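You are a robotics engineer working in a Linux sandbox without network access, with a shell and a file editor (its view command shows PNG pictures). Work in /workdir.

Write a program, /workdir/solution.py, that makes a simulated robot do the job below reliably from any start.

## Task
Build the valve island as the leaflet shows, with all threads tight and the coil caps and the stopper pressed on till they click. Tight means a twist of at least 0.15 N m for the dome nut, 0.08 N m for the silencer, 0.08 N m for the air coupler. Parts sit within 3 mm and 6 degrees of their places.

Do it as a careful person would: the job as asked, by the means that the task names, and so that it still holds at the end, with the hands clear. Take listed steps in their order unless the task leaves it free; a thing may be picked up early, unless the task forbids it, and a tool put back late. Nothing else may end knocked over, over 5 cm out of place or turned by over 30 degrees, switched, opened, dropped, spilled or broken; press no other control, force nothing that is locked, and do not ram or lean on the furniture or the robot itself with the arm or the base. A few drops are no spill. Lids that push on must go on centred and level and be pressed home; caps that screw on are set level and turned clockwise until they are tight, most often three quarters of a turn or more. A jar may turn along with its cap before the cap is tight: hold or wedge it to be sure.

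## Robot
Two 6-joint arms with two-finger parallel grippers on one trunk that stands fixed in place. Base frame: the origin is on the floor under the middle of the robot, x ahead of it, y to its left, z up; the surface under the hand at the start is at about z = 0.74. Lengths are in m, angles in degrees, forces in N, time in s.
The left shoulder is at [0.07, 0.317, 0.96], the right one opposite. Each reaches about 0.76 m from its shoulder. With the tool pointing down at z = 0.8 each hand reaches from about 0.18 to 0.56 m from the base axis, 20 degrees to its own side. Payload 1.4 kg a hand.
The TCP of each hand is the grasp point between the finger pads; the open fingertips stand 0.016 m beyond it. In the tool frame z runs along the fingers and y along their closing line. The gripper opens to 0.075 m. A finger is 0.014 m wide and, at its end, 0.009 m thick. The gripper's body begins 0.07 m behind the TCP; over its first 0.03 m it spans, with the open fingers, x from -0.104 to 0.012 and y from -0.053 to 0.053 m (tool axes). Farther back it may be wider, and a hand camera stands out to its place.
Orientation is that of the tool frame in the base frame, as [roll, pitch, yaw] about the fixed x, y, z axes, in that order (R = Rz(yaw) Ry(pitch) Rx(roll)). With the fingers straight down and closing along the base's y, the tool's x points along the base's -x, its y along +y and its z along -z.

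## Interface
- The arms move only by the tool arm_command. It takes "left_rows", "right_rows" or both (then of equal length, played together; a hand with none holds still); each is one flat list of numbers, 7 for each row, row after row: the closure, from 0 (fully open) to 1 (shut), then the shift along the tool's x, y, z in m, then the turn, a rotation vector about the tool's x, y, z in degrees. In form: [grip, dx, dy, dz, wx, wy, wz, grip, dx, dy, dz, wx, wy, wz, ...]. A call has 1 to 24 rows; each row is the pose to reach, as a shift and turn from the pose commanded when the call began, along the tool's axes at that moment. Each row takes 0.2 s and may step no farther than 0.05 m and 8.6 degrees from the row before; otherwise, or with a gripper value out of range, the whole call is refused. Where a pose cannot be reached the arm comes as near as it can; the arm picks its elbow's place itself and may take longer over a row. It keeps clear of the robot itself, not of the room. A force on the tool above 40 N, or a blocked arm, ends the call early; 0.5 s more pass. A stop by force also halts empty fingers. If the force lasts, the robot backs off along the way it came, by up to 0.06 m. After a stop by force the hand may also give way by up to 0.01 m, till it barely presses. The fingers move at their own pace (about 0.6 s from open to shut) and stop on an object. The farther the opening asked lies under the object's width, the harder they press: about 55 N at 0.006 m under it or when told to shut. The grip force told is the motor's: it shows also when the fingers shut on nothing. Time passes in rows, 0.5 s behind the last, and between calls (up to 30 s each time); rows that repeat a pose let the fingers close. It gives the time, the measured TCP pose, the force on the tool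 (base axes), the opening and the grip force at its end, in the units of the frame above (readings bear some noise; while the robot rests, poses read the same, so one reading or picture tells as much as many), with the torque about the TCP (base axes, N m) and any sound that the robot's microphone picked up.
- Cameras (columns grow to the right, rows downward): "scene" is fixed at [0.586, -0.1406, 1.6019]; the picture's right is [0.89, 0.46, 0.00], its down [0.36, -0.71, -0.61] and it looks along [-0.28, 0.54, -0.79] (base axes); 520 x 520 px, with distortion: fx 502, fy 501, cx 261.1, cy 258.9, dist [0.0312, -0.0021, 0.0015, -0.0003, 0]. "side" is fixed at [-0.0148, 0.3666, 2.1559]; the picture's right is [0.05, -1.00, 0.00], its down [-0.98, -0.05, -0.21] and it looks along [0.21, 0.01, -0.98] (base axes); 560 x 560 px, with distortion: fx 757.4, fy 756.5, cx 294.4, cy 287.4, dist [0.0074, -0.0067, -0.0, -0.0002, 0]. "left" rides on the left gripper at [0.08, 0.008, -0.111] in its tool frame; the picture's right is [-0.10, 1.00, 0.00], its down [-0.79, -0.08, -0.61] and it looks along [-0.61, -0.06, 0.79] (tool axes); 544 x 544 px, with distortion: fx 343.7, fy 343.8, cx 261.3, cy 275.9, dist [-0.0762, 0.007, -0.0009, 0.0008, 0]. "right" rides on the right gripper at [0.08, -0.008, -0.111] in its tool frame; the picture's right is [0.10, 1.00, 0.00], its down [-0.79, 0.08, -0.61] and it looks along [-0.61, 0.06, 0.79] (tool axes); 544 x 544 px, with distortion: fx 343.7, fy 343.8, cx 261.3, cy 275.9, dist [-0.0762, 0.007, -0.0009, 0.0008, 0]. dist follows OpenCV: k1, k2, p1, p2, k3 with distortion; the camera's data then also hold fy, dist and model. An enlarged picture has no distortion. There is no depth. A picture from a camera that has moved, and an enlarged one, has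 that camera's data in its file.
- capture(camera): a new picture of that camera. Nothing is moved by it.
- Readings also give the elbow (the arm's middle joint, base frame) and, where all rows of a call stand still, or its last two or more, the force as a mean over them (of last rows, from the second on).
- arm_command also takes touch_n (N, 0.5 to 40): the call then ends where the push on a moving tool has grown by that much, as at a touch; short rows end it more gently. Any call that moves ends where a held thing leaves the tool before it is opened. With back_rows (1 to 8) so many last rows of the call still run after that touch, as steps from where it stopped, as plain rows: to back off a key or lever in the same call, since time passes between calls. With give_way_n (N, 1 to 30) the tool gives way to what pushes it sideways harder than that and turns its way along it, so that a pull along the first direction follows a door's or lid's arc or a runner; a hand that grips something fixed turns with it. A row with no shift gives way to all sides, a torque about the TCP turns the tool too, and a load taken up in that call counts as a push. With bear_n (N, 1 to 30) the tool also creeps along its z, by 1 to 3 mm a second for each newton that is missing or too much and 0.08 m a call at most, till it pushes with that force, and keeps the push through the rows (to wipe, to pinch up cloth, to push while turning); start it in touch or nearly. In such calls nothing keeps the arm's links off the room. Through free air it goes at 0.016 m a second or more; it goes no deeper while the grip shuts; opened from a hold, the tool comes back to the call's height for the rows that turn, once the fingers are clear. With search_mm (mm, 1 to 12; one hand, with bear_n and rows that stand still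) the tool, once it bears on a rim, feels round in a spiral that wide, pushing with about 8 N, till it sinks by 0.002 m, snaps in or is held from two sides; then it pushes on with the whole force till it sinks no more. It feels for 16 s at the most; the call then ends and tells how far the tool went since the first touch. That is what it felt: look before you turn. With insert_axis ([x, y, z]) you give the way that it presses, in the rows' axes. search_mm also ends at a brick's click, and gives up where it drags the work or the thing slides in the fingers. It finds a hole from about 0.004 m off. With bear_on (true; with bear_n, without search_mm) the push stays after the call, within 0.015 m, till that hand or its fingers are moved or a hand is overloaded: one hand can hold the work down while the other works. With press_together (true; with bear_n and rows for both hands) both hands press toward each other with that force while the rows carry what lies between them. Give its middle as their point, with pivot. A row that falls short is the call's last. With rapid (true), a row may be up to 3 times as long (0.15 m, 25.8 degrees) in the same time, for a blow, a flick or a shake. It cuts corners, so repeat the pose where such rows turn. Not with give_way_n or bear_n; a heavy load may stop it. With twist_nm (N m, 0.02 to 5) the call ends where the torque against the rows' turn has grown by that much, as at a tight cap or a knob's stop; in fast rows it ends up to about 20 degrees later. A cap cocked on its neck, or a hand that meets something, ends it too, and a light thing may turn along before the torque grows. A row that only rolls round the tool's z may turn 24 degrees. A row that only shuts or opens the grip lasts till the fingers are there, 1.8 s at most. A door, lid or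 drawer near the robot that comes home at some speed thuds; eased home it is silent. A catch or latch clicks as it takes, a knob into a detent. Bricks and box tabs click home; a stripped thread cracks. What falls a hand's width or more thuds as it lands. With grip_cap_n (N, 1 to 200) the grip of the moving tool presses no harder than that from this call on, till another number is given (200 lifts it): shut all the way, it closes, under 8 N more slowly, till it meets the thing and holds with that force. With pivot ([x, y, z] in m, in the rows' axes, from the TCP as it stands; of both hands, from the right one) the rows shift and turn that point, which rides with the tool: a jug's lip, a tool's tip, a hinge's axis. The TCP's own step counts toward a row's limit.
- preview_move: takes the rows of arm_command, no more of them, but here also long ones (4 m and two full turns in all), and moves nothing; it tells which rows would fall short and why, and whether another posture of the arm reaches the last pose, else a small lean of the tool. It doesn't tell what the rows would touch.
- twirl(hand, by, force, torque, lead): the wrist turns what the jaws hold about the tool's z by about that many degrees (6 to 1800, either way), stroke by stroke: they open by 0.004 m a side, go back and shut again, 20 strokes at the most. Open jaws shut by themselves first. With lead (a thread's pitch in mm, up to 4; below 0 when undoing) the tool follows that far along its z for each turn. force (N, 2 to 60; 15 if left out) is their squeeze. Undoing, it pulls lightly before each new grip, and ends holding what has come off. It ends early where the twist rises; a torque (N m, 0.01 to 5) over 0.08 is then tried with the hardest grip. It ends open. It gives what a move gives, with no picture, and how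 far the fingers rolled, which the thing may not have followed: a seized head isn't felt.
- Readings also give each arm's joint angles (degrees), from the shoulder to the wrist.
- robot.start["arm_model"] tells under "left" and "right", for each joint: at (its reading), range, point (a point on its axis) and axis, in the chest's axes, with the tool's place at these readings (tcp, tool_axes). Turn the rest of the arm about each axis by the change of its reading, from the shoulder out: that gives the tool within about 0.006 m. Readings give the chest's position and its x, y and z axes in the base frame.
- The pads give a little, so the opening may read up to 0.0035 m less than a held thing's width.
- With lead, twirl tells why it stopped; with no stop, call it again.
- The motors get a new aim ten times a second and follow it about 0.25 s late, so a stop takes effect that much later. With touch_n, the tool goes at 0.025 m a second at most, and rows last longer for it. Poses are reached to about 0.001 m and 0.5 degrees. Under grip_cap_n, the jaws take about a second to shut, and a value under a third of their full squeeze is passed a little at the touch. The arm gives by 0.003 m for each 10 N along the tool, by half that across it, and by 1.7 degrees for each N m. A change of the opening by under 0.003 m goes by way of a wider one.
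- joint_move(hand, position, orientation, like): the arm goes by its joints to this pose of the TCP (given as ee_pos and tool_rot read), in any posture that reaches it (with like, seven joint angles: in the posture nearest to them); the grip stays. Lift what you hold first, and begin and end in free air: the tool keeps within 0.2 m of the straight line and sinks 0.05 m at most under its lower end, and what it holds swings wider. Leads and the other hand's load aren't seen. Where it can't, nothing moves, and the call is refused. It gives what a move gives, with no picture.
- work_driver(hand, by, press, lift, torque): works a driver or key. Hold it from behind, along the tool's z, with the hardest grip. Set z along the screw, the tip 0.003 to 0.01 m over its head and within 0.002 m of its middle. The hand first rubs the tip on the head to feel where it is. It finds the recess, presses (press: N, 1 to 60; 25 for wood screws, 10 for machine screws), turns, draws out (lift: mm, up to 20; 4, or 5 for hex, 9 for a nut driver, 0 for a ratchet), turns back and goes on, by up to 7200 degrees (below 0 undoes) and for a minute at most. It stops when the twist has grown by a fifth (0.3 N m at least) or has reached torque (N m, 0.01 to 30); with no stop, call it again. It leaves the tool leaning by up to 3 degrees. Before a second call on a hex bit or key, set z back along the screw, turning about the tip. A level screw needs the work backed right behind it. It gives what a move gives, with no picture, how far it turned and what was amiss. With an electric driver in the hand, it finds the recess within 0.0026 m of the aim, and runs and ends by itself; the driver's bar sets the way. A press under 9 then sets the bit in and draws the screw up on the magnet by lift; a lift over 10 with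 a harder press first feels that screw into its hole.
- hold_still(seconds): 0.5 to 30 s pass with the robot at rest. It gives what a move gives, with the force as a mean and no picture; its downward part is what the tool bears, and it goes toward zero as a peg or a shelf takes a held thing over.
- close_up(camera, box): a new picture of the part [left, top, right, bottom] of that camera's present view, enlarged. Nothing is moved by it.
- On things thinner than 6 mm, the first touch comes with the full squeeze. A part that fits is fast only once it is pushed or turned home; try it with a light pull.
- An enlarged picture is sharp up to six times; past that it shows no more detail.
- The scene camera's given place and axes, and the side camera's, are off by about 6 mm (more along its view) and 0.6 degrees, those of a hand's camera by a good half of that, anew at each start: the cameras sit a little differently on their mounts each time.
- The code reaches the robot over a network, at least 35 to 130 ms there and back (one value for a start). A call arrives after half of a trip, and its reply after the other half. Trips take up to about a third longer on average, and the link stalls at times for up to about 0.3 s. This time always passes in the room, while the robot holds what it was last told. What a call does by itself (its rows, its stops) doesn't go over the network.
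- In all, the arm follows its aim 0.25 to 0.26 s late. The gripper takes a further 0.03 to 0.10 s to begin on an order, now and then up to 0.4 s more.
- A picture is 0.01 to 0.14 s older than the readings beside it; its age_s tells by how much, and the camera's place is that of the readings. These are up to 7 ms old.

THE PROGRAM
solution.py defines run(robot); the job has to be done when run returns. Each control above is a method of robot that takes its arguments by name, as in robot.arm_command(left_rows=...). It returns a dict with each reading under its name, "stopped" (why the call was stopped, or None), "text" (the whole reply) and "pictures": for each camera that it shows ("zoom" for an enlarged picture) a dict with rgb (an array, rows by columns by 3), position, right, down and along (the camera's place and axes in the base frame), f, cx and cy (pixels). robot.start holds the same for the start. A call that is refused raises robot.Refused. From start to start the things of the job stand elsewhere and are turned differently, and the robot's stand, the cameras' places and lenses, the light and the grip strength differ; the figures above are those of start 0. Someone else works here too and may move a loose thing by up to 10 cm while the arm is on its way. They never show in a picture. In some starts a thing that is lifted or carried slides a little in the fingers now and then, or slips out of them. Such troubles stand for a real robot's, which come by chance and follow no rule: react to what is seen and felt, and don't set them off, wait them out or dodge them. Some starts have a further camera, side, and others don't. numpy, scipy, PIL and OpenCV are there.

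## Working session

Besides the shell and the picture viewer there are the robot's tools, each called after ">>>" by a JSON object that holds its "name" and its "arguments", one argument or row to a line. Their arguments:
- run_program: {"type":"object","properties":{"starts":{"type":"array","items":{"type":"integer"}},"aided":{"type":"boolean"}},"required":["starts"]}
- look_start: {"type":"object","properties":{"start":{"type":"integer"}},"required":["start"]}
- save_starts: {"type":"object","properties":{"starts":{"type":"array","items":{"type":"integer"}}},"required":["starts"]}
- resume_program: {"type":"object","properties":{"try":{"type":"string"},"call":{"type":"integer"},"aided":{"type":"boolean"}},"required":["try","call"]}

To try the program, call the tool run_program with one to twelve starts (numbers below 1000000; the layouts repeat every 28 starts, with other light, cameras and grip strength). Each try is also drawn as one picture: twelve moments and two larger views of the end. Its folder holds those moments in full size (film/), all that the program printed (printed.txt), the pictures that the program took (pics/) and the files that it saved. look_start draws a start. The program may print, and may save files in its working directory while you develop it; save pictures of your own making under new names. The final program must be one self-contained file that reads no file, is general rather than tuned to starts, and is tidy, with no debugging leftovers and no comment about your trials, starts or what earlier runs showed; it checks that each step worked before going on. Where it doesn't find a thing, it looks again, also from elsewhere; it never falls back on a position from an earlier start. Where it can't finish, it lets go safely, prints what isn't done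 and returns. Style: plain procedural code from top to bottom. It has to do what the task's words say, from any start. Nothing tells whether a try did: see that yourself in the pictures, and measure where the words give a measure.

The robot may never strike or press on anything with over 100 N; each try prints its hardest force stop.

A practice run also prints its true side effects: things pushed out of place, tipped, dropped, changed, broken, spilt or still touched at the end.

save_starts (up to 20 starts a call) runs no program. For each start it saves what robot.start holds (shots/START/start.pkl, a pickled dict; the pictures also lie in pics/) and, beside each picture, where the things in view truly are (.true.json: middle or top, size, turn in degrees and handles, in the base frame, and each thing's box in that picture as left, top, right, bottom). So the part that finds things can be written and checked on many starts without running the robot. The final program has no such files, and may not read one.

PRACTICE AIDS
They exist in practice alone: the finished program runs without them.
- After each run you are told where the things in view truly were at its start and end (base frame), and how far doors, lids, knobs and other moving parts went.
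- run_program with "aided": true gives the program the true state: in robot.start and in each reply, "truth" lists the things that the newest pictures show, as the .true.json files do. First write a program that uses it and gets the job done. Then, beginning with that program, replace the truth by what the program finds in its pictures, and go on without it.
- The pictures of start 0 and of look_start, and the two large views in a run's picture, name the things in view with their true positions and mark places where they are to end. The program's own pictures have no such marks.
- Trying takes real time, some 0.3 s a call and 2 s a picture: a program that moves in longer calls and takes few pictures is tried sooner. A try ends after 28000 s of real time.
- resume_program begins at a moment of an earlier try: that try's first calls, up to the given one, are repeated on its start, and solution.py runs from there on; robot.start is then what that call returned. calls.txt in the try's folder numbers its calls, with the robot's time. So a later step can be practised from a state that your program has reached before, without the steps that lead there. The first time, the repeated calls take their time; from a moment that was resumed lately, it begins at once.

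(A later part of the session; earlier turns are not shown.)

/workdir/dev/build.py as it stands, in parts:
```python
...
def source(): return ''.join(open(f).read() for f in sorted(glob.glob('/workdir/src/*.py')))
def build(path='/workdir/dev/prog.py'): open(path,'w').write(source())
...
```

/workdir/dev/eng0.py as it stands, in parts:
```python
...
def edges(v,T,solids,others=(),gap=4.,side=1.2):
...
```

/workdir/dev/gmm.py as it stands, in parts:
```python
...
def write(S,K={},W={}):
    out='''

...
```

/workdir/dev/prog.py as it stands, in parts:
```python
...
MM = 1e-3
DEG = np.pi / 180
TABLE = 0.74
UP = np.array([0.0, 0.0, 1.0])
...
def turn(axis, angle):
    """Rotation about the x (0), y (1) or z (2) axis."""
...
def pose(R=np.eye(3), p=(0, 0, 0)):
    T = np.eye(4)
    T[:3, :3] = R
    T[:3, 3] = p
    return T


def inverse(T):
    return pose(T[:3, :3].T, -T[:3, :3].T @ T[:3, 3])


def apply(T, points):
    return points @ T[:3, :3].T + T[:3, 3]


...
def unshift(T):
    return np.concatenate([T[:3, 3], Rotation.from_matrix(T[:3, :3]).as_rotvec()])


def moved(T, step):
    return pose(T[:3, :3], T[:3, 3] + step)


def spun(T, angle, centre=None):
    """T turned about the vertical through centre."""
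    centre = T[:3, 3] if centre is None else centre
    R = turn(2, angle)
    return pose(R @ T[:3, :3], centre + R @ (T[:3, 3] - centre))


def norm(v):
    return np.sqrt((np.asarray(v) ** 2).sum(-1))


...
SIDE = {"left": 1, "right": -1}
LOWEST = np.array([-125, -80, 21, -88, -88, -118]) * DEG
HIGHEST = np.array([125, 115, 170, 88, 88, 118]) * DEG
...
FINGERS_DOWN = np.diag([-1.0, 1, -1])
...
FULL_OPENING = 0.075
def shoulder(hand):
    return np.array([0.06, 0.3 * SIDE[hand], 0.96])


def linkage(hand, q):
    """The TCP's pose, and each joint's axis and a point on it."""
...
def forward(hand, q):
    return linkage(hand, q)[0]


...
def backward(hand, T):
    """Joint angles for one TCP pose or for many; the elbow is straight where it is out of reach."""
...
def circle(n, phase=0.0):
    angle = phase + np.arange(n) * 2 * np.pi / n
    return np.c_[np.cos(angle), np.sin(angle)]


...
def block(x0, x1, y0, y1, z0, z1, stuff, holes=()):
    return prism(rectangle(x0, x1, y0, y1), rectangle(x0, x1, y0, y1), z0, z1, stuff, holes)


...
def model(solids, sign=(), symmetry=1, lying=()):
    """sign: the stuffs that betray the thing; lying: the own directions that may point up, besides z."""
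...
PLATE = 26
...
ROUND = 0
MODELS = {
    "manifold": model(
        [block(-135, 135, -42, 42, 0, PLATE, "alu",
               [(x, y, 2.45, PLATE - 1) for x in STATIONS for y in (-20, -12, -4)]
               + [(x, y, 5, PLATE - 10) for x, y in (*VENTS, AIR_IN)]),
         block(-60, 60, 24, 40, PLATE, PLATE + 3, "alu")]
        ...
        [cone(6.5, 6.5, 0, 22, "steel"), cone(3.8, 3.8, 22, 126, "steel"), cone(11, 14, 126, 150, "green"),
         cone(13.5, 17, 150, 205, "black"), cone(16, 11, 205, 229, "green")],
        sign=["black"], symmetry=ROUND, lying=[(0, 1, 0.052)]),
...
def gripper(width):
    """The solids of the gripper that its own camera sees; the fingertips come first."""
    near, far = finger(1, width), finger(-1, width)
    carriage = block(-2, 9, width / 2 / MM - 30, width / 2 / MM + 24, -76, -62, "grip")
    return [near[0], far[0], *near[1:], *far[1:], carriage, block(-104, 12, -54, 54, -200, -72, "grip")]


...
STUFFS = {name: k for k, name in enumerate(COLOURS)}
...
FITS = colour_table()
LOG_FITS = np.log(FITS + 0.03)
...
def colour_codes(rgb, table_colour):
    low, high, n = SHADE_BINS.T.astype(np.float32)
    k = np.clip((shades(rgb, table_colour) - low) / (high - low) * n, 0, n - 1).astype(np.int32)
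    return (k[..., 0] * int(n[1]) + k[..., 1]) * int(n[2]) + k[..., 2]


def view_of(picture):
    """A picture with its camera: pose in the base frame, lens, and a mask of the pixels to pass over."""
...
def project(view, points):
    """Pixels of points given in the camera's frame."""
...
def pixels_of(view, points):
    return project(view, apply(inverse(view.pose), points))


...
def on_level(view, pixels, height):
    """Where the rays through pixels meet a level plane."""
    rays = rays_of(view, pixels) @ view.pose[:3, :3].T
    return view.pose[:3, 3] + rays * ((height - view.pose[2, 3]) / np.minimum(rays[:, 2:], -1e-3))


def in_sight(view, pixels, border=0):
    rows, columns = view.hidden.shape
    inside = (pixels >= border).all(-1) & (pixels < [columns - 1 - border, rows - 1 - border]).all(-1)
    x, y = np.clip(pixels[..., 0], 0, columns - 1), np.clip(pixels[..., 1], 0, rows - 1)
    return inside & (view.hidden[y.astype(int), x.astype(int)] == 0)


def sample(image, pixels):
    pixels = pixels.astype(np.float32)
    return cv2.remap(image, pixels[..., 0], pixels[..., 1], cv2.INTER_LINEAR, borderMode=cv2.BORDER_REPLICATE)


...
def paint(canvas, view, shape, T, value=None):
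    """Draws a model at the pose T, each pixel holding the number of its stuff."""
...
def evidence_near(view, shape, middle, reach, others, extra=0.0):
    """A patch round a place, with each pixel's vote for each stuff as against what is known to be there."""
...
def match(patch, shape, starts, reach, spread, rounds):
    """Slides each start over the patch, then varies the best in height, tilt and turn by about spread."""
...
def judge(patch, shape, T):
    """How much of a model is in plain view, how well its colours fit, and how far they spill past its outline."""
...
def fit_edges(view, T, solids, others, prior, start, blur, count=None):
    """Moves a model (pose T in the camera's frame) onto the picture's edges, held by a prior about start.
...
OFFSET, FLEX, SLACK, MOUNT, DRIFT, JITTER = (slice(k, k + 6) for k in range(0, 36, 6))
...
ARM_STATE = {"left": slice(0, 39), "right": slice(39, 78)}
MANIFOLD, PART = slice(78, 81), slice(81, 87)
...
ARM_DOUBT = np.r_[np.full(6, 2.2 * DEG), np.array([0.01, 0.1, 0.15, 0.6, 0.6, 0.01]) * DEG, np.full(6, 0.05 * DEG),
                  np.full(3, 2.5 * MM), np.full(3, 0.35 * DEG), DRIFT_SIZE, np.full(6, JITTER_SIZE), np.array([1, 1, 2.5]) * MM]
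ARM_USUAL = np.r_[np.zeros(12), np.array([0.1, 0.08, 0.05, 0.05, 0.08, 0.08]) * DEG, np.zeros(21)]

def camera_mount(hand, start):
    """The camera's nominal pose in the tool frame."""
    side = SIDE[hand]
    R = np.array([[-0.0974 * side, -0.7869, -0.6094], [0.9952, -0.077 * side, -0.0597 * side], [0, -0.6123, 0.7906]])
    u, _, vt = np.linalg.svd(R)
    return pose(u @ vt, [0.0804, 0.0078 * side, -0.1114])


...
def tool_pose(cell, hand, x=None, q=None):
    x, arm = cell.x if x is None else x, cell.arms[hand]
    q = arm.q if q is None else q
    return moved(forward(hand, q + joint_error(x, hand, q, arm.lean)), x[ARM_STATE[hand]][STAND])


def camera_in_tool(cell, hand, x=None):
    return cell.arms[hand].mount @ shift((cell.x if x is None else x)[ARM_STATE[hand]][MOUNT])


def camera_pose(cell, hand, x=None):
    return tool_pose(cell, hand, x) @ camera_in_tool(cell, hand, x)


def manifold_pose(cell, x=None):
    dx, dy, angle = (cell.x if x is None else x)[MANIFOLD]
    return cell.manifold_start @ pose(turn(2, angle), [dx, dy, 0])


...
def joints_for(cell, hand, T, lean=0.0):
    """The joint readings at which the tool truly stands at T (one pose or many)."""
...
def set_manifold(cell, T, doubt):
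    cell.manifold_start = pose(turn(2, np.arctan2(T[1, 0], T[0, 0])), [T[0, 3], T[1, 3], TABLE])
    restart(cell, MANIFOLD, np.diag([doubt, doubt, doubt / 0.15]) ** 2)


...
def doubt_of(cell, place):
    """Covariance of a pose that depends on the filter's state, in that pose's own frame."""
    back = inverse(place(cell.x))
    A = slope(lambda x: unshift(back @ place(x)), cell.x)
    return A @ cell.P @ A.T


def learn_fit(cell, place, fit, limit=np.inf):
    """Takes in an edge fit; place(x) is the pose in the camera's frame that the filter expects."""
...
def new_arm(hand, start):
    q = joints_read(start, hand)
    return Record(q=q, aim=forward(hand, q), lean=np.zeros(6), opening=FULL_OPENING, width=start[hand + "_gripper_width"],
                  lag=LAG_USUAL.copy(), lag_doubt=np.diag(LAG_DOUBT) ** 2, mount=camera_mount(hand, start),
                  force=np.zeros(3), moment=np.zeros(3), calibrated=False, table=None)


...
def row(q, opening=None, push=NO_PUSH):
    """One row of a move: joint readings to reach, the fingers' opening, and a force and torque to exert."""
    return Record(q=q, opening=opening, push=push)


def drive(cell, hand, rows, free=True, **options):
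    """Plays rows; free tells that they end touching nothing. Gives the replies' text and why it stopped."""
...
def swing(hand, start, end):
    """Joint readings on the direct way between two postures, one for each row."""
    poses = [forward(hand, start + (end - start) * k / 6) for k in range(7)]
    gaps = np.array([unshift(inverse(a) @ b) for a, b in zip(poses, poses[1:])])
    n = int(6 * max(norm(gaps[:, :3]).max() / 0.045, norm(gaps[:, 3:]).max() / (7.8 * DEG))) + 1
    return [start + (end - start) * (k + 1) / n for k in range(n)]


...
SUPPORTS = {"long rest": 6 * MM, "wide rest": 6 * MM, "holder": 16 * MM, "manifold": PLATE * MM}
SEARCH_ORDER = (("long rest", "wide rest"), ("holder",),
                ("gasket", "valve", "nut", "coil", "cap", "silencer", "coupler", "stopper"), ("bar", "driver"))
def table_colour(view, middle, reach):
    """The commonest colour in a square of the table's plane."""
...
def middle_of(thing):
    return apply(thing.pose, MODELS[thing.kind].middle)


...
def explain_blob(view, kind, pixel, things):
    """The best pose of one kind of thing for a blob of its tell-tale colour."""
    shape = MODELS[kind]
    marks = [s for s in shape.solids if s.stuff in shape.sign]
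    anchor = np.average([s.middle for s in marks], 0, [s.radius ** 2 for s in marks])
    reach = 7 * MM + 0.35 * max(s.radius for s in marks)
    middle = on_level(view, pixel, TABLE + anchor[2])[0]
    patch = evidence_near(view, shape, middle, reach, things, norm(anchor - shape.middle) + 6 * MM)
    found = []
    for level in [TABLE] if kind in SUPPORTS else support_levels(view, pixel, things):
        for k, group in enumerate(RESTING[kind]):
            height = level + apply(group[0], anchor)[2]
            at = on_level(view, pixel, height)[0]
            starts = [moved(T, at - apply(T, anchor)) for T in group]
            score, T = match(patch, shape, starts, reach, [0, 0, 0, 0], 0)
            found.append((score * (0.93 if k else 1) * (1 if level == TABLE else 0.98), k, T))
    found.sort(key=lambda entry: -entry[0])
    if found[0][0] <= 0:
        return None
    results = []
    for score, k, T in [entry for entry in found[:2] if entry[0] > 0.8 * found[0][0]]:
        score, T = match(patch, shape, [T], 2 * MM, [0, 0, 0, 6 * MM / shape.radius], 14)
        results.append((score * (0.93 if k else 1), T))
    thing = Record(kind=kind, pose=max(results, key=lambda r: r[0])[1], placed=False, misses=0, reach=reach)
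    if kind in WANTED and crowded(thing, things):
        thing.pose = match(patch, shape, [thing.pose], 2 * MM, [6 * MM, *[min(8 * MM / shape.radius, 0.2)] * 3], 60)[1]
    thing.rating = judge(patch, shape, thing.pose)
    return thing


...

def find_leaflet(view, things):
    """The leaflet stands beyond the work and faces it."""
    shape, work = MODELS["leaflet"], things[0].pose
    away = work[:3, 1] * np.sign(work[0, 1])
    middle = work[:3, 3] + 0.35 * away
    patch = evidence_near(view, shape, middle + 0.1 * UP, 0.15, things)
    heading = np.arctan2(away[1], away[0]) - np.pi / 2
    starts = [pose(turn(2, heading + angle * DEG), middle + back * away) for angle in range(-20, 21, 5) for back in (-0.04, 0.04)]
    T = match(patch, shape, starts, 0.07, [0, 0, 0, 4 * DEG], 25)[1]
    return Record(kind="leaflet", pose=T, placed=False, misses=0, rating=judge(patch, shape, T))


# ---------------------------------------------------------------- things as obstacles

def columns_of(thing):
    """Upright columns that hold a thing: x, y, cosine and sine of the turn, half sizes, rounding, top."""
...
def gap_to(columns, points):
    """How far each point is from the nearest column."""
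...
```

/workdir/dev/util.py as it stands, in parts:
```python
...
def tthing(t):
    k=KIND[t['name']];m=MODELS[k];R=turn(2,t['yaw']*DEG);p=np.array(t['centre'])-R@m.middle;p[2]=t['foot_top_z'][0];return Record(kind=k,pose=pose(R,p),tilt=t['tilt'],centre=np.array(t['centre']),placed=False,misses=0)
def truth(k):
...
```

```bash
cd /workdir
python - <<'E'
import re
p='/workdir/src/b_shapes.py';s=open(p).read()
s=s.replace('"grip")','"black")')
s+='''

PLATFORM = model([block(-85, 168, -434, 434, 795, 868, "black")])
'''
open(p,'w').write(s)
p='/workdir/src/e_calibration.py';s=open(p).read()
s=s.replace('def camera_mount(hand, start):','def camera_mount(hand):')
open(p,'w').write(s)
p='/workdir/src/f_motion.py';s=open(p).read()
s=s.replace('''mount=camera_mount(hand, start),
                  force=np.zeros(3), moment=np.zeros(3), calibrated=False, table=None)''','''mount=camera_mount(hand),
                  force=np.zeros(3), moment=np.zeros(3), calibrated=False, load=np.zeros((0, 3)))''')
open(p,'w').write(s)
p='/workdir/src/g_finding.py';s=open(p).read()
a=s.index('def find_leaflet');b=s.index('# ---------------------------------------------------------------- things as obstacles')
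s=s[:a]+'''def find_manifold(view, middle, reach, things=()):
    """Looks for a plate of the manifold's size and colour within reach of a place, then tells its two ends apart."""
    shape, cell_size = MODELS["manifold"], 5 * MM
    marks = np.arange(-reach - 0.16, reach + 0.16, cell_size)
    places = np.stack(np.meshgrid(middle[0] + marks, middle[1] + marks, [TABLE + PLATE * MM]), -1)[:, :, 0]
    pixels = pixels_of(view, places)
    codes = colour_codes(sample(cv2.blur(view.rgb, (5, 5)), pixels), view.table)
    votes = np.tanh(LOG_FITS[STUFFS["alu"], codes] - LOG_FITS[STUFFS["table"], codes]) * (FITS[STUFFS["alu"], codes] > 0.1)
    votes = (np.maximum(votes, -0.3) * in_sight(view, pixels)).astype(np.float32)
    x, y = np.meshgrid(*[np.arange(-34, 35) * cell_size] * 2)
    peaks = []
    for yaw in np.arange(0, 180, 4) * DEG:
        outside = np.maximum(abs(x * np.cos(yaw) + y * np.sin(yaw)) - 0.135, abs(y * np.cos(yaw) - x * np.sin(yaw)) - 0.042)
        kernel = np.where(outside < 0, 1, -1.0 * ((outside > 0.008) & (outside < 0.03))).astype(np.float32)
        _, height, _, (i, j) = cv2.minMaxLoc(cv2.filter2D(votes, -1, kernel, borderType=cv2.BORDER_CONSTANT))
        peaks.append((height, yaw, places[j, i]))
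    peaks.sort(key=lambda peak: -peak[0])
    found = []
    for k, (_, yaw, place) in enumerate(peaks[:20]):
        if len(found) < 6 and all(norm(place - other[2]) > 0.05 for other in peaks[:k]):
            patch = evidence_near(view, shape, place, 0.025, things)
            for end in (0, np.pi):
                T = pose(turn(2, yaw + end), [*place[:2], TABLE])
                T = match(patch, shape, [T], 0.02, [0, 0, 0, 2 * DEG], 12)[1]
                ring = evidence_near(view, FITTING_ALONE, apply(T, FITTING_ALONE.middle), 0.012, things)
                blue = match(ring, FITTING_ALONE, [T], 0.01, [0, 0, 0, 0], 0)[1]
                found.append((judge(patch, shape, T), judge(ring, FITTING_ALONE, blue), T))
    rating, _, T = max(found, key=lambda entry: entry[0].worth + 10 * max(entry[1].worth, 0))
    return Record(kind="manifold", pose=T, placed=True, rating=rating) if rating.seen > 0.4 and rating.fit > 0.6 else None


def find_leaflet(view, things):
    """The leaflet stands beyond the work and faces it; it is told from the wall by the table before its foot."""
    work = things[0].pose
    away = work[:3, 1] * np.sign(work[0, 1])
    heading = np.arctan2(away[1], away[0]) - np.pi / 2
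    along = np.linspace(-0.2, 0.2, 41)[:, None] * [1, 0, 0]
    paper = np.vstack([along + [0, 0.15 * k, 0.26 * k] for k in (0.02, 0.05, 0.3, 0.6, 0.95)])
    table = np.vstack([along + [0, y, 0] for y in (-0.008, -0.02)]
                      + [[[x, y, 0] for x in (-0.22, -0.24, 0.22, 0.24) for y in np.linspace(-0.01, 0.02, 6)]])
    poses = np.array([pose(turn(2, heading), work[:3, 3]) @ pose(turn(2, angle * DEG), [x, y, 0]) for angle in range(-24, 25, 3)
                      for x in np.arange(-0.16, 0.161, 0.01) for y in np.arange(0.24, 0.42, 0.008)])
    codes = colour_codes(cv2.blur(view.rgb, (5, 5)), view.table)
    votes = np.tanh(LOG_FITS[STUFFS["white"], codes] - LOG_FITS[STUFFS["table"], codes]) * (view.hidden == 0)
    scores = 0
    for points, sign in ((paper, 1), (table, -2)):
        pixels = pixels_of(view, points @ poses[:, :3, :3].transpose(0, 2, 1) + poses[:, None, :3, 3])
        scores = scores + sign * (sample(votes.astype(np.float32), pixels) * in_sight(view, pixels)).sum(1)
    return Record(kind="leaflet", pose=poses[scores.argmax()], placed=True)


'''+s[b:]
s=s.replace('''SEARCH_ORDER =''','''FITTING_ALONE = model(MODELS["manifold"].solids[-2:], sign=["blue"])
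SEARCH_ORDER =''')
open(p,'w').write(s)
E
cat > src/h_looking.py <<'E'


# ---------------------------------------------------------------- taking pictures

SCENE_ZOOM = 3
FINE = 5 / MM


def hide_robot(cell, view, own=None):
    """Masks the platform and the arms in a view, and the gripper of the hand that took it."""
    paint(view.hidden, view, PLATFORM_TILES, np.eye(4), 1)
    for hand, arm in cell.arms.items():
        if hand == own:
            mask = paint(np.zeros_like(view.hidden), view, model(gripper(arm.width)), tool_pose(cell, hand), 1)
            view.hidden |= cv2.dilate(mask, np.ones((3, 3), np.uint8), iterations=int(view.f[0] / 170))
            continue
        centres, radii = arm_balls(hand, arm.q)
        seen = apply(inverse(view.pose), centres)
        for point, pixel, radius in zip(seen, project(view, seen), radii):
            if point[2] > 0.3 * norm(point):
                cv2.circle(view.hidden, tuple(int(n) for n in pixel), int(radius * view.f[0] / point[2]), 1, -1)


def shoot(cell, hand, middle=None, radius=0.0):
    """A picture from a hand's camera: its whole view, or an enlarged one of a ball."""
    arm, lens = cell.arms[hand], cell.lenses[hand]
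    if middle is None:
        view = view_of(cell.robot.capture(camera=hand)["pictures"][hand])
    else:
        size = len(lens.rgb)
        seen = apply(inverse(camera_pose(cell, hand)), middle)
        half = np.clip(radius * lens.f[0] * norm(seen) / max(seen[2], 0.02) ** 2, size / 12, size / 2)
        centre = np.clip(project(lens, seen), half, size - half)
        view = view_of(cell.robot.close_up(camera=hand, box=[*map(float, centre - half), *map(float, centre + half)])["pictures"]["zoom"])
    arm.q = backward(hand, view.pose @ inverse(arm.mount))
    view.pose, view.hand = camera_pose(cell, hand), hand
    hide_robot(cell, view, hand)
    if middle is None:
        colour = table_colour(view, manifold_pose(cell)[:3, 3], 0.3)
        lens.tables += [] if colour is None else [colour]
    view.table = np.median(lens.tables, 0)
    return view


def scene_view(cell, places):
    """One large picture from the scene camera, pieced together from enlarged ones that show the places."""
    lens = cell.lenses["scene"]
    size = len(lens.rgb)
    view = Record(pose=lens.pose, rgb=np.zeros((SCENE_ZOOM * size, SCENE_ZOOM * size, 3), np.uint8), f=lens.f[[0, 0]] * SCENE_ZOOM,
                  c=lens.c * SCENE_ZOOM, hidden=np.ones((SCENE_ZOOM * size,) * 2, np.uint8), dist=np.zeros(5), hand=None)
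    pixels = pixels_of(lens, places)
    pixels = pixels[in_sight(lens, pixels)]
    side = size / SCENE_ZOOM + 4
    while len(pixels):
        top = min(pixels[:, 1].min() - 4, size - side)
        left = min(pixels[pixels[:, 1] < top + side - 4, 0].min() - 4, size - side)
        corner = np.maximum([left, top], 0)
        pixels = pixels[((pixels < corner) | (pixels > np.where(corner + side < size, corner + side - 4, size))).any(1)]
        tile = view_of(cell.robot.close_up(camera="scene", box=[*map(float, corner), *map(float, corner + side)])["pictures"]["zoom"])
        scale = view.f / tile.f
        warp = np.c_[np.diag(scale), view.c - scale * tile.c]
        cv2.warpAffine(tile.rgb, warp, view.hidden.shape, view.rgb, cv2.INTER_LINEAR, cv2.BORDER_TRANSPARENT)
        inner = np.pad(np.ones((size - 4, size - 4), np.uint8), 2)
        view.hidden[cv2.warpAffine(inner, warp, view.hidden.shape, flags=cv2.INTER_NEAREST) > 0] = 0
    hide_robot(cell, view)
    if not lens.tables:
        lens.tables.append(table_colour(view, on_level(lens, lens.c, TABLE)[0], 0.2))
    view.table = lens.tables[0]
    return view


def table_places(T, xs, ys, step=0.02):
    """A grid of points on the table, in the frame T."""
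    grid = np.stack(np.meshgrid(np.arange(xs[0], xs[1] + MM, step), np.arange(ys[0], ys[1] + MM, step), [0]), -1)
    return apply(T, grid.reshape(-1, 3))


# ---------------------------------------------------------------- measuring

def measure(cell, view, shape, place, others=(), count=None):
    """Finds a model in a hand's picture near the pose place(x), and corrects the filter by it.

    Gives the edge fit, or None where the model is not there.
    """
    def seen(x):
        return inverse(camera_pose(cell, view.hand, x)) @ place(x)

    view.pose = camera_pose(cell, view.hand)
    T, expected, doubt = place(cell.x), seen(cell.x), doubt_of(cell, seen)
    per_metre = view.f[0] / norm(apply(expected, shape.middle))
    shifts = np.sqrt(np.diag(doubt)[:3].max())
    turns = np.sqrt(np.diag(T[:3, :3] @ doubt[3:, 3:] @ T[:3, :3].T))
    error = shifts + 0.5 * turns.max() * min(shape.radius, 0.05)
    if error * per_metre > 7 and count is None:
        patch = evidence_near(view, shape, apply(T, shape.middle), 3 * error, others)
        step = max(3 * MM / shape.radius, 2 * DEG)
        n = int(2.5 * turns[2] / step) if shape.symmetry != ROUND else 0
        starts = [spun(T, k * step, apply(T, shape.middle)) for k in range(-n, n + 1)]
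        T = match(patch, shape, starts, 3 * error, [min(shifts, 0.01), *np.minimum(turns, [0.15, 0.15, step])], 40)[1]
        error = min(error, 0.6 * MM + 0.015 * shape.radius)
    to_camera = inverse(view.pose)
    bodies = [(to_camera @ t.pose, MODELS[t.kind].solids) for t in others if in_front(view, t)]
    fit = fit_edges(view, to_camera @ T, shape.solids, bodies, np.linalg.inv(doubt), expected, np.clip(error * per_metre, 2, 7), count)
    if fit is None or fit.quality < 0.3 or learn_fit(cell, seen, fit, 45) > 45:
        return None
    view.pose = camera_pose(cell, view.hand)
    refresh(cell)
    return fit


def in_front(view, thing):
    """Whether a thing may show in a view."""
    seen, radius = apply(inverse(view.pose), middle_of(thing)), MODELS[thing.kind].radius
    border = 1.5 * radius * view.f[0] / max(seen[2], 0.01)
    pixel = project(view, seen)
    return thing.kind != "leaflet" and seen[2] > -radius and (pixel > -border).all() and (pixel < len(view.rgb) + border).all()


def refresh(cell):
    """Puts the manifold, and all that is mounted on it, where the filter has it."""
    for thing in cell.things:
        if thing.seat is not None:
            thing.pose = manifold_pose(cell) @ thing.seat


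def measure_manifold(cell, view, also=()):
    return measure(cell, view, MODELS["manifold"], lambda x: manifold_pose(cell, x), cell.things[1:] + list(also))


def measure_fingers(cell, hand):
    """Shows the filter where the fingertips stand in the hand's picture."""
    width = cell.arms[hand].width
    view = shoot(cell, hand, apply(tool_pose(cell, hand), np.array([0, 0, 8 * MM])), width / 2 + 0.018)
    view.hidden[:] = 0
    return measure(cell, view, model(gripper(width)), lambda x: tool_pose(cell, hand, x), count=2)
E
cat > src/i_routes.py <<'E'


# ---------------------------------------------------------------- keeping clear of things

FIXED_COLUMNS = np.array([[0.0415, 0, 1, 0, 0.1265, 0.434, 0, 0.868], [-0.04, 0, 1, 0, 0, 0, 0.05, 2.5]])
FOLDED = np.array([0, -5, 102, 72, 0, 0]) * DEG
PARKED = 95 * DEG


def hand_balls(opening):
    """Balls (x, y, z, radius) in the tool frame that hold the fingers, the gripper's body, the camera and the wrist."""
    balls = []
    for z, x0, thick, n in ((16, -7, 5, 4), (11, -9, 6.5, 4), (5, -12, 8, 4), (-2, -16, 9, 4), (-10, -25, 10, 5),
                            (-19, -36, 12.5, 5), (-30, -52, 16, 5), (-44, -95, 21, 7), (-58, -95, 24, 7)):
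        balls += [(x, side * (opening / 2 / MM + y), z, 0.07 * (16 - z))
                  for x in np.linspace(x0, 7, n) for y in (0.3 * thick, thick) for side in (-1, 1)]
    balls += [(x, y, -76, 12) for x in np.linspace(-98, 6, 6) for y in np.linspace(-47, 47, 6)]
    balls += [(x, y, -130, 21) for x in (72, 88) for y in (-10, 10)] + [(x, 0, -150, 16) for x in (20, 45)]
    balls += [(-44, 0, z, 52) for z in (-125, -170, -215)]
    return np.array(balls) * MM


def arm_balls(hand, q):
    """Middles and radii of coarse balls that hold a whole arm."""
    T, _, (base, lift, elbow, wrist, _, _) = linkage(hand, q)
    k = np.linspace(0, 1, 7)[:, None]
    hand_points = apply(T, np.array([[-44, 0, -170], [-44, 0, -120], [-44, 25, -70], [-44, -25, -70], [-15, 25, -20], [-15, -25, -20], [70, 0, -135]]) * MM)
    return (np.vstack([base - 0.06 * UP, lift + (elbow - lift) * k, elbow + (wrist - elbow) * k, hand_points]),
            np.r_[np.full(15, 0.055), 0.06, 0.06, 0.065, 0.065, 0.04, 0.04, 0.035])


def obstacles(cell, without=()):
    return np.vstack([FIXED_COLUMNS] + [columns_of(t) for t in cell.things if all(t is not other for other in without)])


def clearance(columns, poses, balls):
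    """The narrowest gap between the balls and the columns at each tool pose; gaps over 3 cm are not told apart."""
    gaps = np.full(len(poses), 0.03)
    for first in range(0, len(poses), 64):
        some = poses[first:first + 64]
        points = (balls[:, :3] @ some[:, :3, :3].transpose(0, 2, 1) + some[:, None, :3, 3]).astype(np.float32)
        low = points[..., 2] - balls[:, 3]
        x, y = points[..., 0], points[..., 1]
        for column in columns:
            reach = norm(column[4:6]) + column[6] + 0.03 + balls[:, 3]
            i, j = np.nonzero((low < column[7] + 0.03) & (abs(x - column[0]) < reach) & (abs(y - column[1]) < reach))
            if len(i):
                np.minimum.at(gaps, first + i, gap_to(column[None], points[i, j]) - balls[j, 3])
    return gaps


def above_table(poses, balls):
    return (poses[:, 2, :3] @ balls[:, :3].T - balls[:, 3]).min(1) + poses[:, 2, 3] - TABLE


def room_in_joints(q):
    """How far postures are from the nearest joint limit."""
    return np.minimum(q - LOWEST, HIGHEST - q).min(-1)


def gaps_along(cell, hand, postures, columns):
    """The narrowest gap of the hand, its load and the forearm at each of some postures."""
    arm = cell.arms[hand]
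    balls = np.vstack([hand_balls(max(arm.width, arm.opening)), np.c_[arm.load, np.zeros(len(arm.load))]])
    poses = np.array([tool_pose(cell, hand, q=q) for q in postures])
    gaps = np.minimum(clearance(columns, poses, balls), above_table(poses, balls))
    forearms = np.array([arm_balls(hand, q)[0][8:15] for q in postures])
    return np.minimum(gaps, gap_to(columns[columns[:, 7] > 0.85], forearms).min(1) - 0.055)


def raised(cell, hand, q, height):
    """The posture with the tool lifted to a height, and drawn in as far as that needs."""
    T = tool_pose(cell, hand, q=q)
    inward = (shoulder(hand) - T[:3, 3]) * [1, 1, 0]
    trials = joints_for(cell, hand, np.array([moved(T, UP * max(height - T[2, 3], 0) + inward * k) for k in np.arange(0, 0.4, 0.02)]))
    good = np.flatnonzero(room_in_joints(trials) > 0)
    return trials[good[0]] if len(good) else q


def route(cell, hand, goal, without=()):
    """Joint readings, row by row, on a short way to a posture that keeps clear of things."""
    arm, columns = cell.arms[hand], obstacles(cell, without)
    wanted = 0.022 if arm.calibrated else 0.03
    ends = gaps_along(cell, hand, [arm.q, goal], columns) - 3 * MM
    lifts = [[raised(cell, hand, q, height) for q in (arm.q, goal)] for height in (0.83, 0.87, 0.92, 0.98)]
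    folded = [FOLDED + q * [1, 0, 0, 0, 0, 1] for q in (arm.q, goal)]
    choices = [[], *lifts[:3], [lifts[1][0], (folded[0] + folded[1]) / 2, lifts[1][1]], lifts[3],
               [lifts[2][0], *folded, lifts[2][1]], [lifts[3][0], *folded, lifts[3][1]]]
    best, widest = None, -np.inf
    for stops in choices:
        stops = [arm.q, *stops, goal]
        rows = [q for a, b in zip(stops, stops[1:]) if norm(b - a) > 0.1 * DEG for q in swing(hand, a, b)] or [goal]
        fine = np.array([a + (b - a) * k for a, b in zip([arm.q] + rows, rows) for k in (0.5, 1)])
        places = np.array([forward(hand, q)[:3, 3] for q in [arm.q, *fine]])
        leeway = np.minimum(ends[0] + 0.3 * norm((places[1:] - places[0])[:, :2]), ends[1] + 0.3 * norm((places[1:] - places[-1])[:, :2]))
        margin = (gaps_along(cell, hand, fine, columns) - np.minimum(leeway, wanted)).min()
        if margin > widest:
            best, widest = rows, margin
        if margin >= -1e-6:
            break
    return best


def park(cell, hand):
    """Folds an arm away to its own side."""
    goal = FOLDED + [SIDE[hand] * PARKED, 0, 0, 0, 0, 0]
    if abs(cell.arms[hand].q - goal).max() > 8 * DEG:
        drive(cell, hand, [row(q) for q in route(cell, hand, goal)])


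def travel(cell, hand, goal, opening=None, without=()):
    """Takes an arm to a posture, after moving the other one out of the way."""
    park(cell, "left" if hand == "right" else "right")
    rows = route(cell, hand, goal, without)
    return drive(cell, hand, [row(q, opening) for q in rows + rows[-1:]])


def viewpoints(cell, hand, target, distances, count, random):
    """Safe postures from which a hand's camera sees a point above its fingers, each with the direction of the view."""
    arm = cell.arms[hand]
    heading = np.arctan2(*(target - shoulder(hand))[1::-1])
    to_tool = inverse(camera_in_tool(cell, hand))
    poses = []
    for _ in range(count):
        R = turn(2, heading + random.uniform(-1.9, 1.9)) @ turn(1, random.uniform(-0.6, 0.5)) @ turn(0, random.uniform(-0.4, 0.4)) @ FINGERS_DOWN
        ray = np.array([random.uniform(-0.15, 0.15), random.uniform(-0.36, -0.2), 1])
        sight = apply(inverse(to_tool), ray / norm(ray) * random.uniform(*distances))
        poses.append(pose(R, target - R @ sight))
    poses = np.array(poses)
    q = joints_for(cell, hand, poses)
    rays = target - (poses @ inverse(to_tool))[:, :3, 3]
    rays /= norm(rays)[:, None]
    balls = hand_balls(FULL_OPENING) + [0, 0, 0, 0 if arm.calibrated else 0.03]
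    good = (room_in_joints(q) > 8 * DEG) & (rays[:, 2] < -0.62) & (above_table(poses, balls) > 0.04)
    good[good] = clearance(obstacles(cell), poses[good], balls) > 0.025
    good &= (norm((poses[:, :3, 3] - shoulder(hand))[:, :2]) > 0.19) & (q[:, 0] * SIDE[hand] > -70 * DEG)
    return q[good], rays[good]


# ---------------------------------------------------------------- getting to know the place

def calibrate(cell, hand):
    """Looks at the manifold from several postures and at the fingertips, till the arm's errors are known."""
    arm, random = cell.arms[hand], np.random.default_rng(1)
    visited, found = [], 0
    for attempt in range(12):
        target = apply(manifold_pose(cell), np.array([0, 0, PLATE * MM]))
        q, rays = viewpoints(cell, hand, target, (0.2, 0.32) if found else (0.3, 0.36), 1500, random)
        if not len(q):
            continue
        if found:
            novelty = np.min([norm((q - other) * [1.5, 1, 1, 1, 1, 0.5]) for other in visited], 0)
            goal = q[(novelty - 0.15 * norm(q - arm.q)).argmax()]
        else:
            goal = q[(rays[:, 2] + 0.2 * norm(q[:, 4:]) + 0.3 * attempt * random.random(len(q))).argmin()]
        travel(cell, hand, goal, 0.075 if attempt % 2 else 0.06)
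        visited.append(goal)
        found += measure_manifold(cell, shoot(cell, hand)) is not None
        if attempt < 3:
            measure_fingers(cell, hand)
        arm.calibrated = found >= 3
        if found == 6:
            return True
    return arm.calibrated


def new_cell(robot):
    start = robot.start
    lenses = {name: view_of(start["pictures"][name]) for name in ("scene", "left", "right")}
    for lens in lenses.values():
        lens.tables = []
    size = PART.stop
    cell = Record(robot=robot, arms={hand: new_arm(hand, start) for hand in SIDE}, lenses=lenses, clock=0.0, things=[],
                  x=np.zeros(size), P=np.zeros((size, size)), manifold_start=np.eye(4), part_start=np.eye(4), holder=None)
    for where in ARM_STATE.values():
        cell.x[where], cell.P[where, where] = ARM_USUAL, np.diag(ARM_DOUBT) ** 2
    return cell
E
python - <<'E'
p='/workdir/src/b_shapes.py';s=open(p).read()
s=s.replace('PLATFORM = model([block(-85, 168, -434, 434, 795, 868, "black")])','PLATFORM_TILES = [model([block(x, x + 85, y, y + 87, 793, 869, "black")]) for x in (-85, 0, 85) for y in range(-435, 435, 87)]')
open(p,'w').write(s)
p='/workdir/src/h_looking.py';s=open(p).read()
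s=s.replace('''    paint(view.hidden, view, PLATFORM_TILES, np.eye(4), 1)
''','''    for tile in PLATFORM_TILES:
        if apply(inverse(view.pose), tile.corners)[:, 2].min() > 0.01:
            paint(view.hidden, view, tile, np.eye(4), 1)
''')
open(p,'w').write(s)
p='/workdir/src/g_finding.py';s=open(p).read()
s=s.replace('placed=False, misses=0, reach=reach)','seat=None)').replace('placed=True, rating=rating)','seat=np.eye(4), rating=rating)').replace('pose=poses[scores.argmax()], placed=True)','pose=poses[scores.argmax()], seat=None)')
open(p,'w').write(s)
E
sed -i 's/placed=False,misses=0/seat=None/' dev/util.py
cat > dev/rig.py <<'E'
# development wrapper: logs calls, keeps pictures with their cameras, saves checkpoints
import os;os.environ['OMP_NUM_THREADS']=os.environ['OPENBLAS_NUM_THREADS']='1'
import sys,time,pickle,json,traceback,copy
sys.path.insert(0,'/workdir/dev')
import numpy as np,cv2,types
cv2.setNumThreads(1)
import build
prog=types.ModuleType('prog');sys.modules['prog']=prog;SRC=build.source();open('prog_used.py','w').write(SRC);exec(compile(SRC,os.path.abspath('prog_used.py'),'exec'),prog.__dict__)
from prog import *
np.set_printoptions(precision=2,suppress=True,linewidth=200)
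LOG=open('log.txt','w');T0=time.time()
G=types.SimpleNamespace(calls=0,clock=0,truth=None,n=0,last=None)
def log(*a):
    print('[%d %.0f/%.0f/%.0f]'%(G.calls,G.clock,time.time()-T0,time.process_time()),*a,file=LOG);LOG.flush()
class Proxy:
    def __init__(s,r):s.r=r;s.start=r.start;s.Refused=r.Refused;G.truth=r.start.get('truth');s.f=open('texts.txt','w')
    def __getattr__(s,n):
        f=getattr(s.r,n)
        def call(**k):
            try:r=f(**k)
            finally:G.calls+=1
            G.clock=r.get('clock',G.clock);G.truth=r.get('truth') or G.truth;G.last=r
            print(G.calls,n,{a:(len(b)//7 if 'rows' in a and isinstance(b,list) else b) for a,b in k.items()},'\n',r['text'] if n not in('capture','close_up') else '',file=s.f);s.f.flush()
            if r.get('stopped'):log('  STOP',n,r['stopped'])
            return r
        return call
def keep(name,obj):pickle.dump(obj,open(name+'.pkl','wb'))
def snap(cell):
    c=copy.copy(cell);c.robot=None;return c
def pack(v):
    u=copy.copy(v);u.rgb=cv2.imencode('.jpg',v.rgb,[1,97,cv2.IMWRITE_JPEG_SAMPLING_FACTOR,cv2.IMWRITE_JPEG_SAMPLING_FACTOR_444])[1];u.hidden=cv2.imencode('.png',v.hidden)[1];return u
def light(cell):
    c=snap(cell);c.lenses={k:Record(**{**vars(l),'rgb':np.zeros((len(l.rgb),1,3),np.uint8),'hidden':np.zeros((len(l.rgb),1),np.uint8)}) for k,l in c.lenses.items()};return c
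def hook(name):
    def deco(w):
        f=getattr(prog,name);g=lambda *a,**k:w(f,*a,**k);setattr(prog,name,g);globals()[name]=g;return g
    return deco
os.makedirs('m',exist_ok=True)
NAME={id(m):k for k,m in MODELS.items()}
@hook('fit_edges')
def _(f,*a,**k):
    G.fit=f(*a,**k);G.fit0=a[1];return G.fit
@hook('learn_fit')
def _(f,*a,**k):
    G.strain=f(*a,**k);return G.strain
@hook('measure')
def _(f,cell,view,shape,place,*a,**k):
    G.n+=1;G.fit=None;G.strain=-1;name=NAME.get(id(shape),'fingers');before=inverse(camera_pose(cell,view.hand))@place(cell.x)
    keep('m/%03d'%G.n,dict(cell=light(cell),view=pack(view),name=name,others=a[0] if a else k.get('others',()),call=G.calls))
    r=f(cell,view,shape,place,*a,**k);after=inverse(camera_pose(cell,view.hand))@place(cell.x);d=unshift(inverse(before)@after)
    im=view.rgb[:,:,::-1].copy();im[view.hidden>0]=im[view.hidden>0]*.8+[40,0,0]
    if G.fit is not None:
        for p in project(view,apply(G.fit.pose,G.fit.edges.points)):cv2.circle(im,tuple(int(round(x*16)) for x in p),12,(0,0,255) if r is None else (255,0,255),-1,cv2.LINE_AA,4)
    cv2.imwrite('m/%03d_%s.jpg'%(G.n,name),im)
    log('  measure',G.n,name,'OK' if r else 'FAIL','q %.2f sup %d strain %.1f'%((G.fit.quality,G.fit.support,G.strain) if G.fit else (0,0,0)),'moved',d[:3]/MM,d[3:]/DEG)
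    return r
@hook('drive')
def _(f,cell,hand,rows,*a,**k):
    r=f(cell,hand,rows,*a,**k);arm=cell.arms[hand];e=(forward(hand,arm.q)-forward(hand,rows[-1].q))[:3,3]
    log('  drive',hand,len(rows),k or '','err',e/MM,'dq',(arm.q-rows[-1].q)/DEG,'F',arm.force,'w %.1f'%(arm.width/MM),'z %.1f'%((tool_pose(cell,hand)[2,3]-TABLE)/MM));return r
def guarded(f):
    def run(robot):
        try:f(Proxy(robot))
        except Exception:log(traceback.format_exc());print(traceback.format_exc()[-600:])
        log('end')
    return run
E
cat > dev/exp5.py <<'E'
from rig import *
import rig
@guarded
def run(robot):
    cell=new_cell(robot)
    for h in SIDE:park(cell,h)
    lens=cell.lenses['scene']
    v=scene_view(cell,table_places(pose(p=[0,0,TABLE]),(.12,.85),(-.75,.9)));keep('scene',pack(v));log('table',v.table)
    m=find_manifold(v,np.array([.4,.1,TABLE]),.45);log(m)
    t=[t for t in robot.start['truth'] if t['name']=='valve manifold'][0];log(t)
    T=pose(turn(2,t['yaw']*DEG),[*t['centre'][:2],TABLE]);m=Record(kind='manifold',pose=T,seat=np.eye(4))
    cell.things=[m];cell.things.append(find_leaflet(v,cell.things));set_manifold(cell,T,8*MM)
    for h in sorted(SIDE,key=lambda h:-SIDE[h]*T[1,3]):
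        if norm((T[:3,3]-shoulder(h))[:2])<.66:
            log('calibrate',h,calibrate(cell,h));x=cell.x[ARM_STATE[h]]
            log('off',x[OFFSET]/DEG,'flex',x[FLEX]/DEG,'mount',x[MOUNT][:3]/MM,x[MOUNT][3:]/DEG,'M',cell.x[MANIFOLD]/[MM,MM,DEG],np.array(cell.lenses[h].tables).tolist())
    keep('end',snap(cell))
E
echo "import sys;sys.path.insert(0,'/workdir/dev')
from exp5 import run" > solution.py; cd /tmp && OMP_NUM_THREADS=1 python -c "
import sys;sys.path.insert(0,'/workdir/dev')
import exp5"
```

```text
(no output)
```

>>> {"name": "run_program", "arguments": {
  "starts": [16,9],
  "aided": true
}}

```text
start 16: the program ran to its end; ended at 10 s after 15 calls; force stops 0; side effects: none; picture: runs/010_start16/film.png
truly, at the start (base frame, m): valve manifold middle [0.355, 0.35, 0.776], turned -90.0 degrees; valve gasket middle [0.486, 0.623, 0.741], turned 66.0 degrees; air valve middle [0.372, 0.737, 0.764], turned 96.0 degrees; solenoid coil middle [0.432, 0.143, 0.753], turned 166.0 degrees; valve gasket middle [0.62, 0.537, 0.741], turned 98.0 degrees; air valve middle [0.265, 0.523, 0.764], turned 28.0 degrees; solenoid coil middle [0.36, 0.156, 0.753], turned 72.0 degrees; valve gasket middle [0.495, 0.473, 0.741], turned 156.0 degrees; air valve middle [0.462, 0.546, 0.764], turned 110.0 degrees; solenoid coil middle [0.258, 0.307, 0.753], turned -86.0 degrees; clamp bar middle [0.608, 0.226, 0.744], turned 85.0 degrees; coil cap middle [0.282, -0.078, 0.747], turned -63.0 degrees; coil cap middle [0.365, 0.076, 0.747], turned 25.0 degrees; coil cap middle [0.487, 0.055, 0.747], turned 128.0 degrees; dome nut middle [0.638, 0.25, 0.746], turned 151.0 degrees; dome nut middle [0.426, 0.347, 0.746], turned 58.0 degrees
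truly, at the end (base frame, m): valve manifold middle [0.355, 0.35, 0.776], turned -90.0 degrees; valve gasket middle [0.486, 0.623, 0.741], turned 66.0 degrees; air valve middle [0.372, 0.737, 0.764], turned 96.0 degrees; solenoid coil middle [0.432, 0.143, 0.753], turned 166.0 degrees; valve gasket middle [0.62, 0.537, 0.741], turned 98.0 degrees; air valve middle [0.265, 0.523, 0.764], turned 28.0 degrees; solenoid coil middle [0.36, 0.156, 0.753], turned 72.0 degrees; valve gasket middle [0.495, 0.473, 0.741], turned 156.0 degrees; air valve middle [0.462, 0.546, 0.764], turned 110.0 degrees; solenoid coil middle [0.258, 0.307, 0.753], turned -86.0 degrees; clamp bar middle [0.608, 0.226, 0.744], turned 85.0 degrees; coil cap middle [0.282, -0.078, 0.747], turned -63.0 degrees; coil cap middle [0.365, 0.076, 0.747], turned 25.0 degrees; coil cap middle [0.487, 0.055, 0.747], turned 128.0 degrees; dome nut middle [0.638, 0.25, 0.746], turned 151.0 degrees; dome nut middle [0.426, 0.347, 0.746], turned 58.0 degrees
s(pose(p=[0,0,TABLE]),(.12,.85),(-.75,.9)));keep('scene',pack(v));log('table',v.table)
  File "/workdir/runs/010_start16/prog_used.py", line 1253, in scene_view
    left = min(pixels[pixels[:, 1] < top + side - 4, 0].min() - 4, size - side)
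               ~~~~~~~~~~~~~~~~~~~~~~~~~~~~~~~~~~~~~~~~~~~~^^
    return umr_minimum(a, axis, None, out, keepdims, initial, where)
ValueError: zero-size array to reduction operation minimum which has no identity

start 9: the program ran to its end; ended at 72 s after 65 calls; force stops 0; side effects: none; picture: runs/010_start9/film.png
truly, at the start (base frame, m): valve manifold middle [0.468, 0.072, 0.776], turned -89.0 degrees; valve gasket middle [0.659, 0.188, 0.741], turned 4.0 degrees; air valve middle [0.386, 0.41, 0.764], turned 125.0 degrees; solenoid coil middle [0.434, -0.213, 0.753], turned 89.0 degrees; valve gasket middle [0.367, 0.167, 0.741], turned 160.0 degrees; air valve middle [0.545, 0.196, 0.764], turned -178.0 degrees; solenoid coil middle [0.576, -0.208, 0.753], turned -134.0 degrees; valve gasket middle [0.733, 0.193, 0.741], turned -88.0 degrees; air valve middle [0.732, 0.092, 0.764], turned -125.0 degrees; solenoid coil middle [0.504, -0.201, 0.753], turned 142.0 degrees; clamp bar middle [0.56, 0.381, 0.744], turned 48.0 degrees; coil cap middle [0.563, -0.108, 0.747], turned -16.0 degrees; coil cap middle [0.48, -0.264, 0.747], turned -62.0 degrees; coil cap middle [0.437, -0.314, 0.747], turned 11.0 degrees; dome nut middle [0.739, -0.092, 0.746], turned -121.0 degrees; dome nut middle [0.459, -0.116, 0.746], turned 101.0 degrees
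truly, at the end (base frame, m): valve manifold middle [0.468, 0.072, 0.776], turned -89.0 degrees; valve gasket middle [0.659, 0.188, 0.741], turned 4.0 degrees; air valve middle [0.386, 0.41, 0.764], turned 125.0 degrees; solenoid coil middle [0.434, -0.213, 0.753], turned 89.0 degrees; valve gasket middle [0.367, 0.167, 0.741], turned 160.0 degrees; air valve middle [0.545, 0.196, 0.764], turned -178.0 degrees; solenoid coil middle [0.576, -0.208, 0.753], turned -134.0 degrees; valve gasket middle [0.733, 0.193, 0.741], turned -88.0 degrees; air valve middle [0.732, 0.092, 0.764], turned -125.0 degrees; solenoid coil middle [0.504, -0.201, 0.753], turned 142.0 degrees; clamp bar middle [0.56, 0.381, 0.744], turned 48.0 degrees; coil cap middle [0.563, -0.108, 0.747], turned -16.0 degrees; coil cap middle [0.48, -0.264, 0.747], turned -62.0 degrees; coil cap middle [0.437, -0.314, 0.747], turned 11.0 degrees; dome nut middle [0.739, -0.092, 0.746], turned -121.0 degrees; dome nut middle [0.459, -0.116, 0.746], turned 101.0 degrees
```

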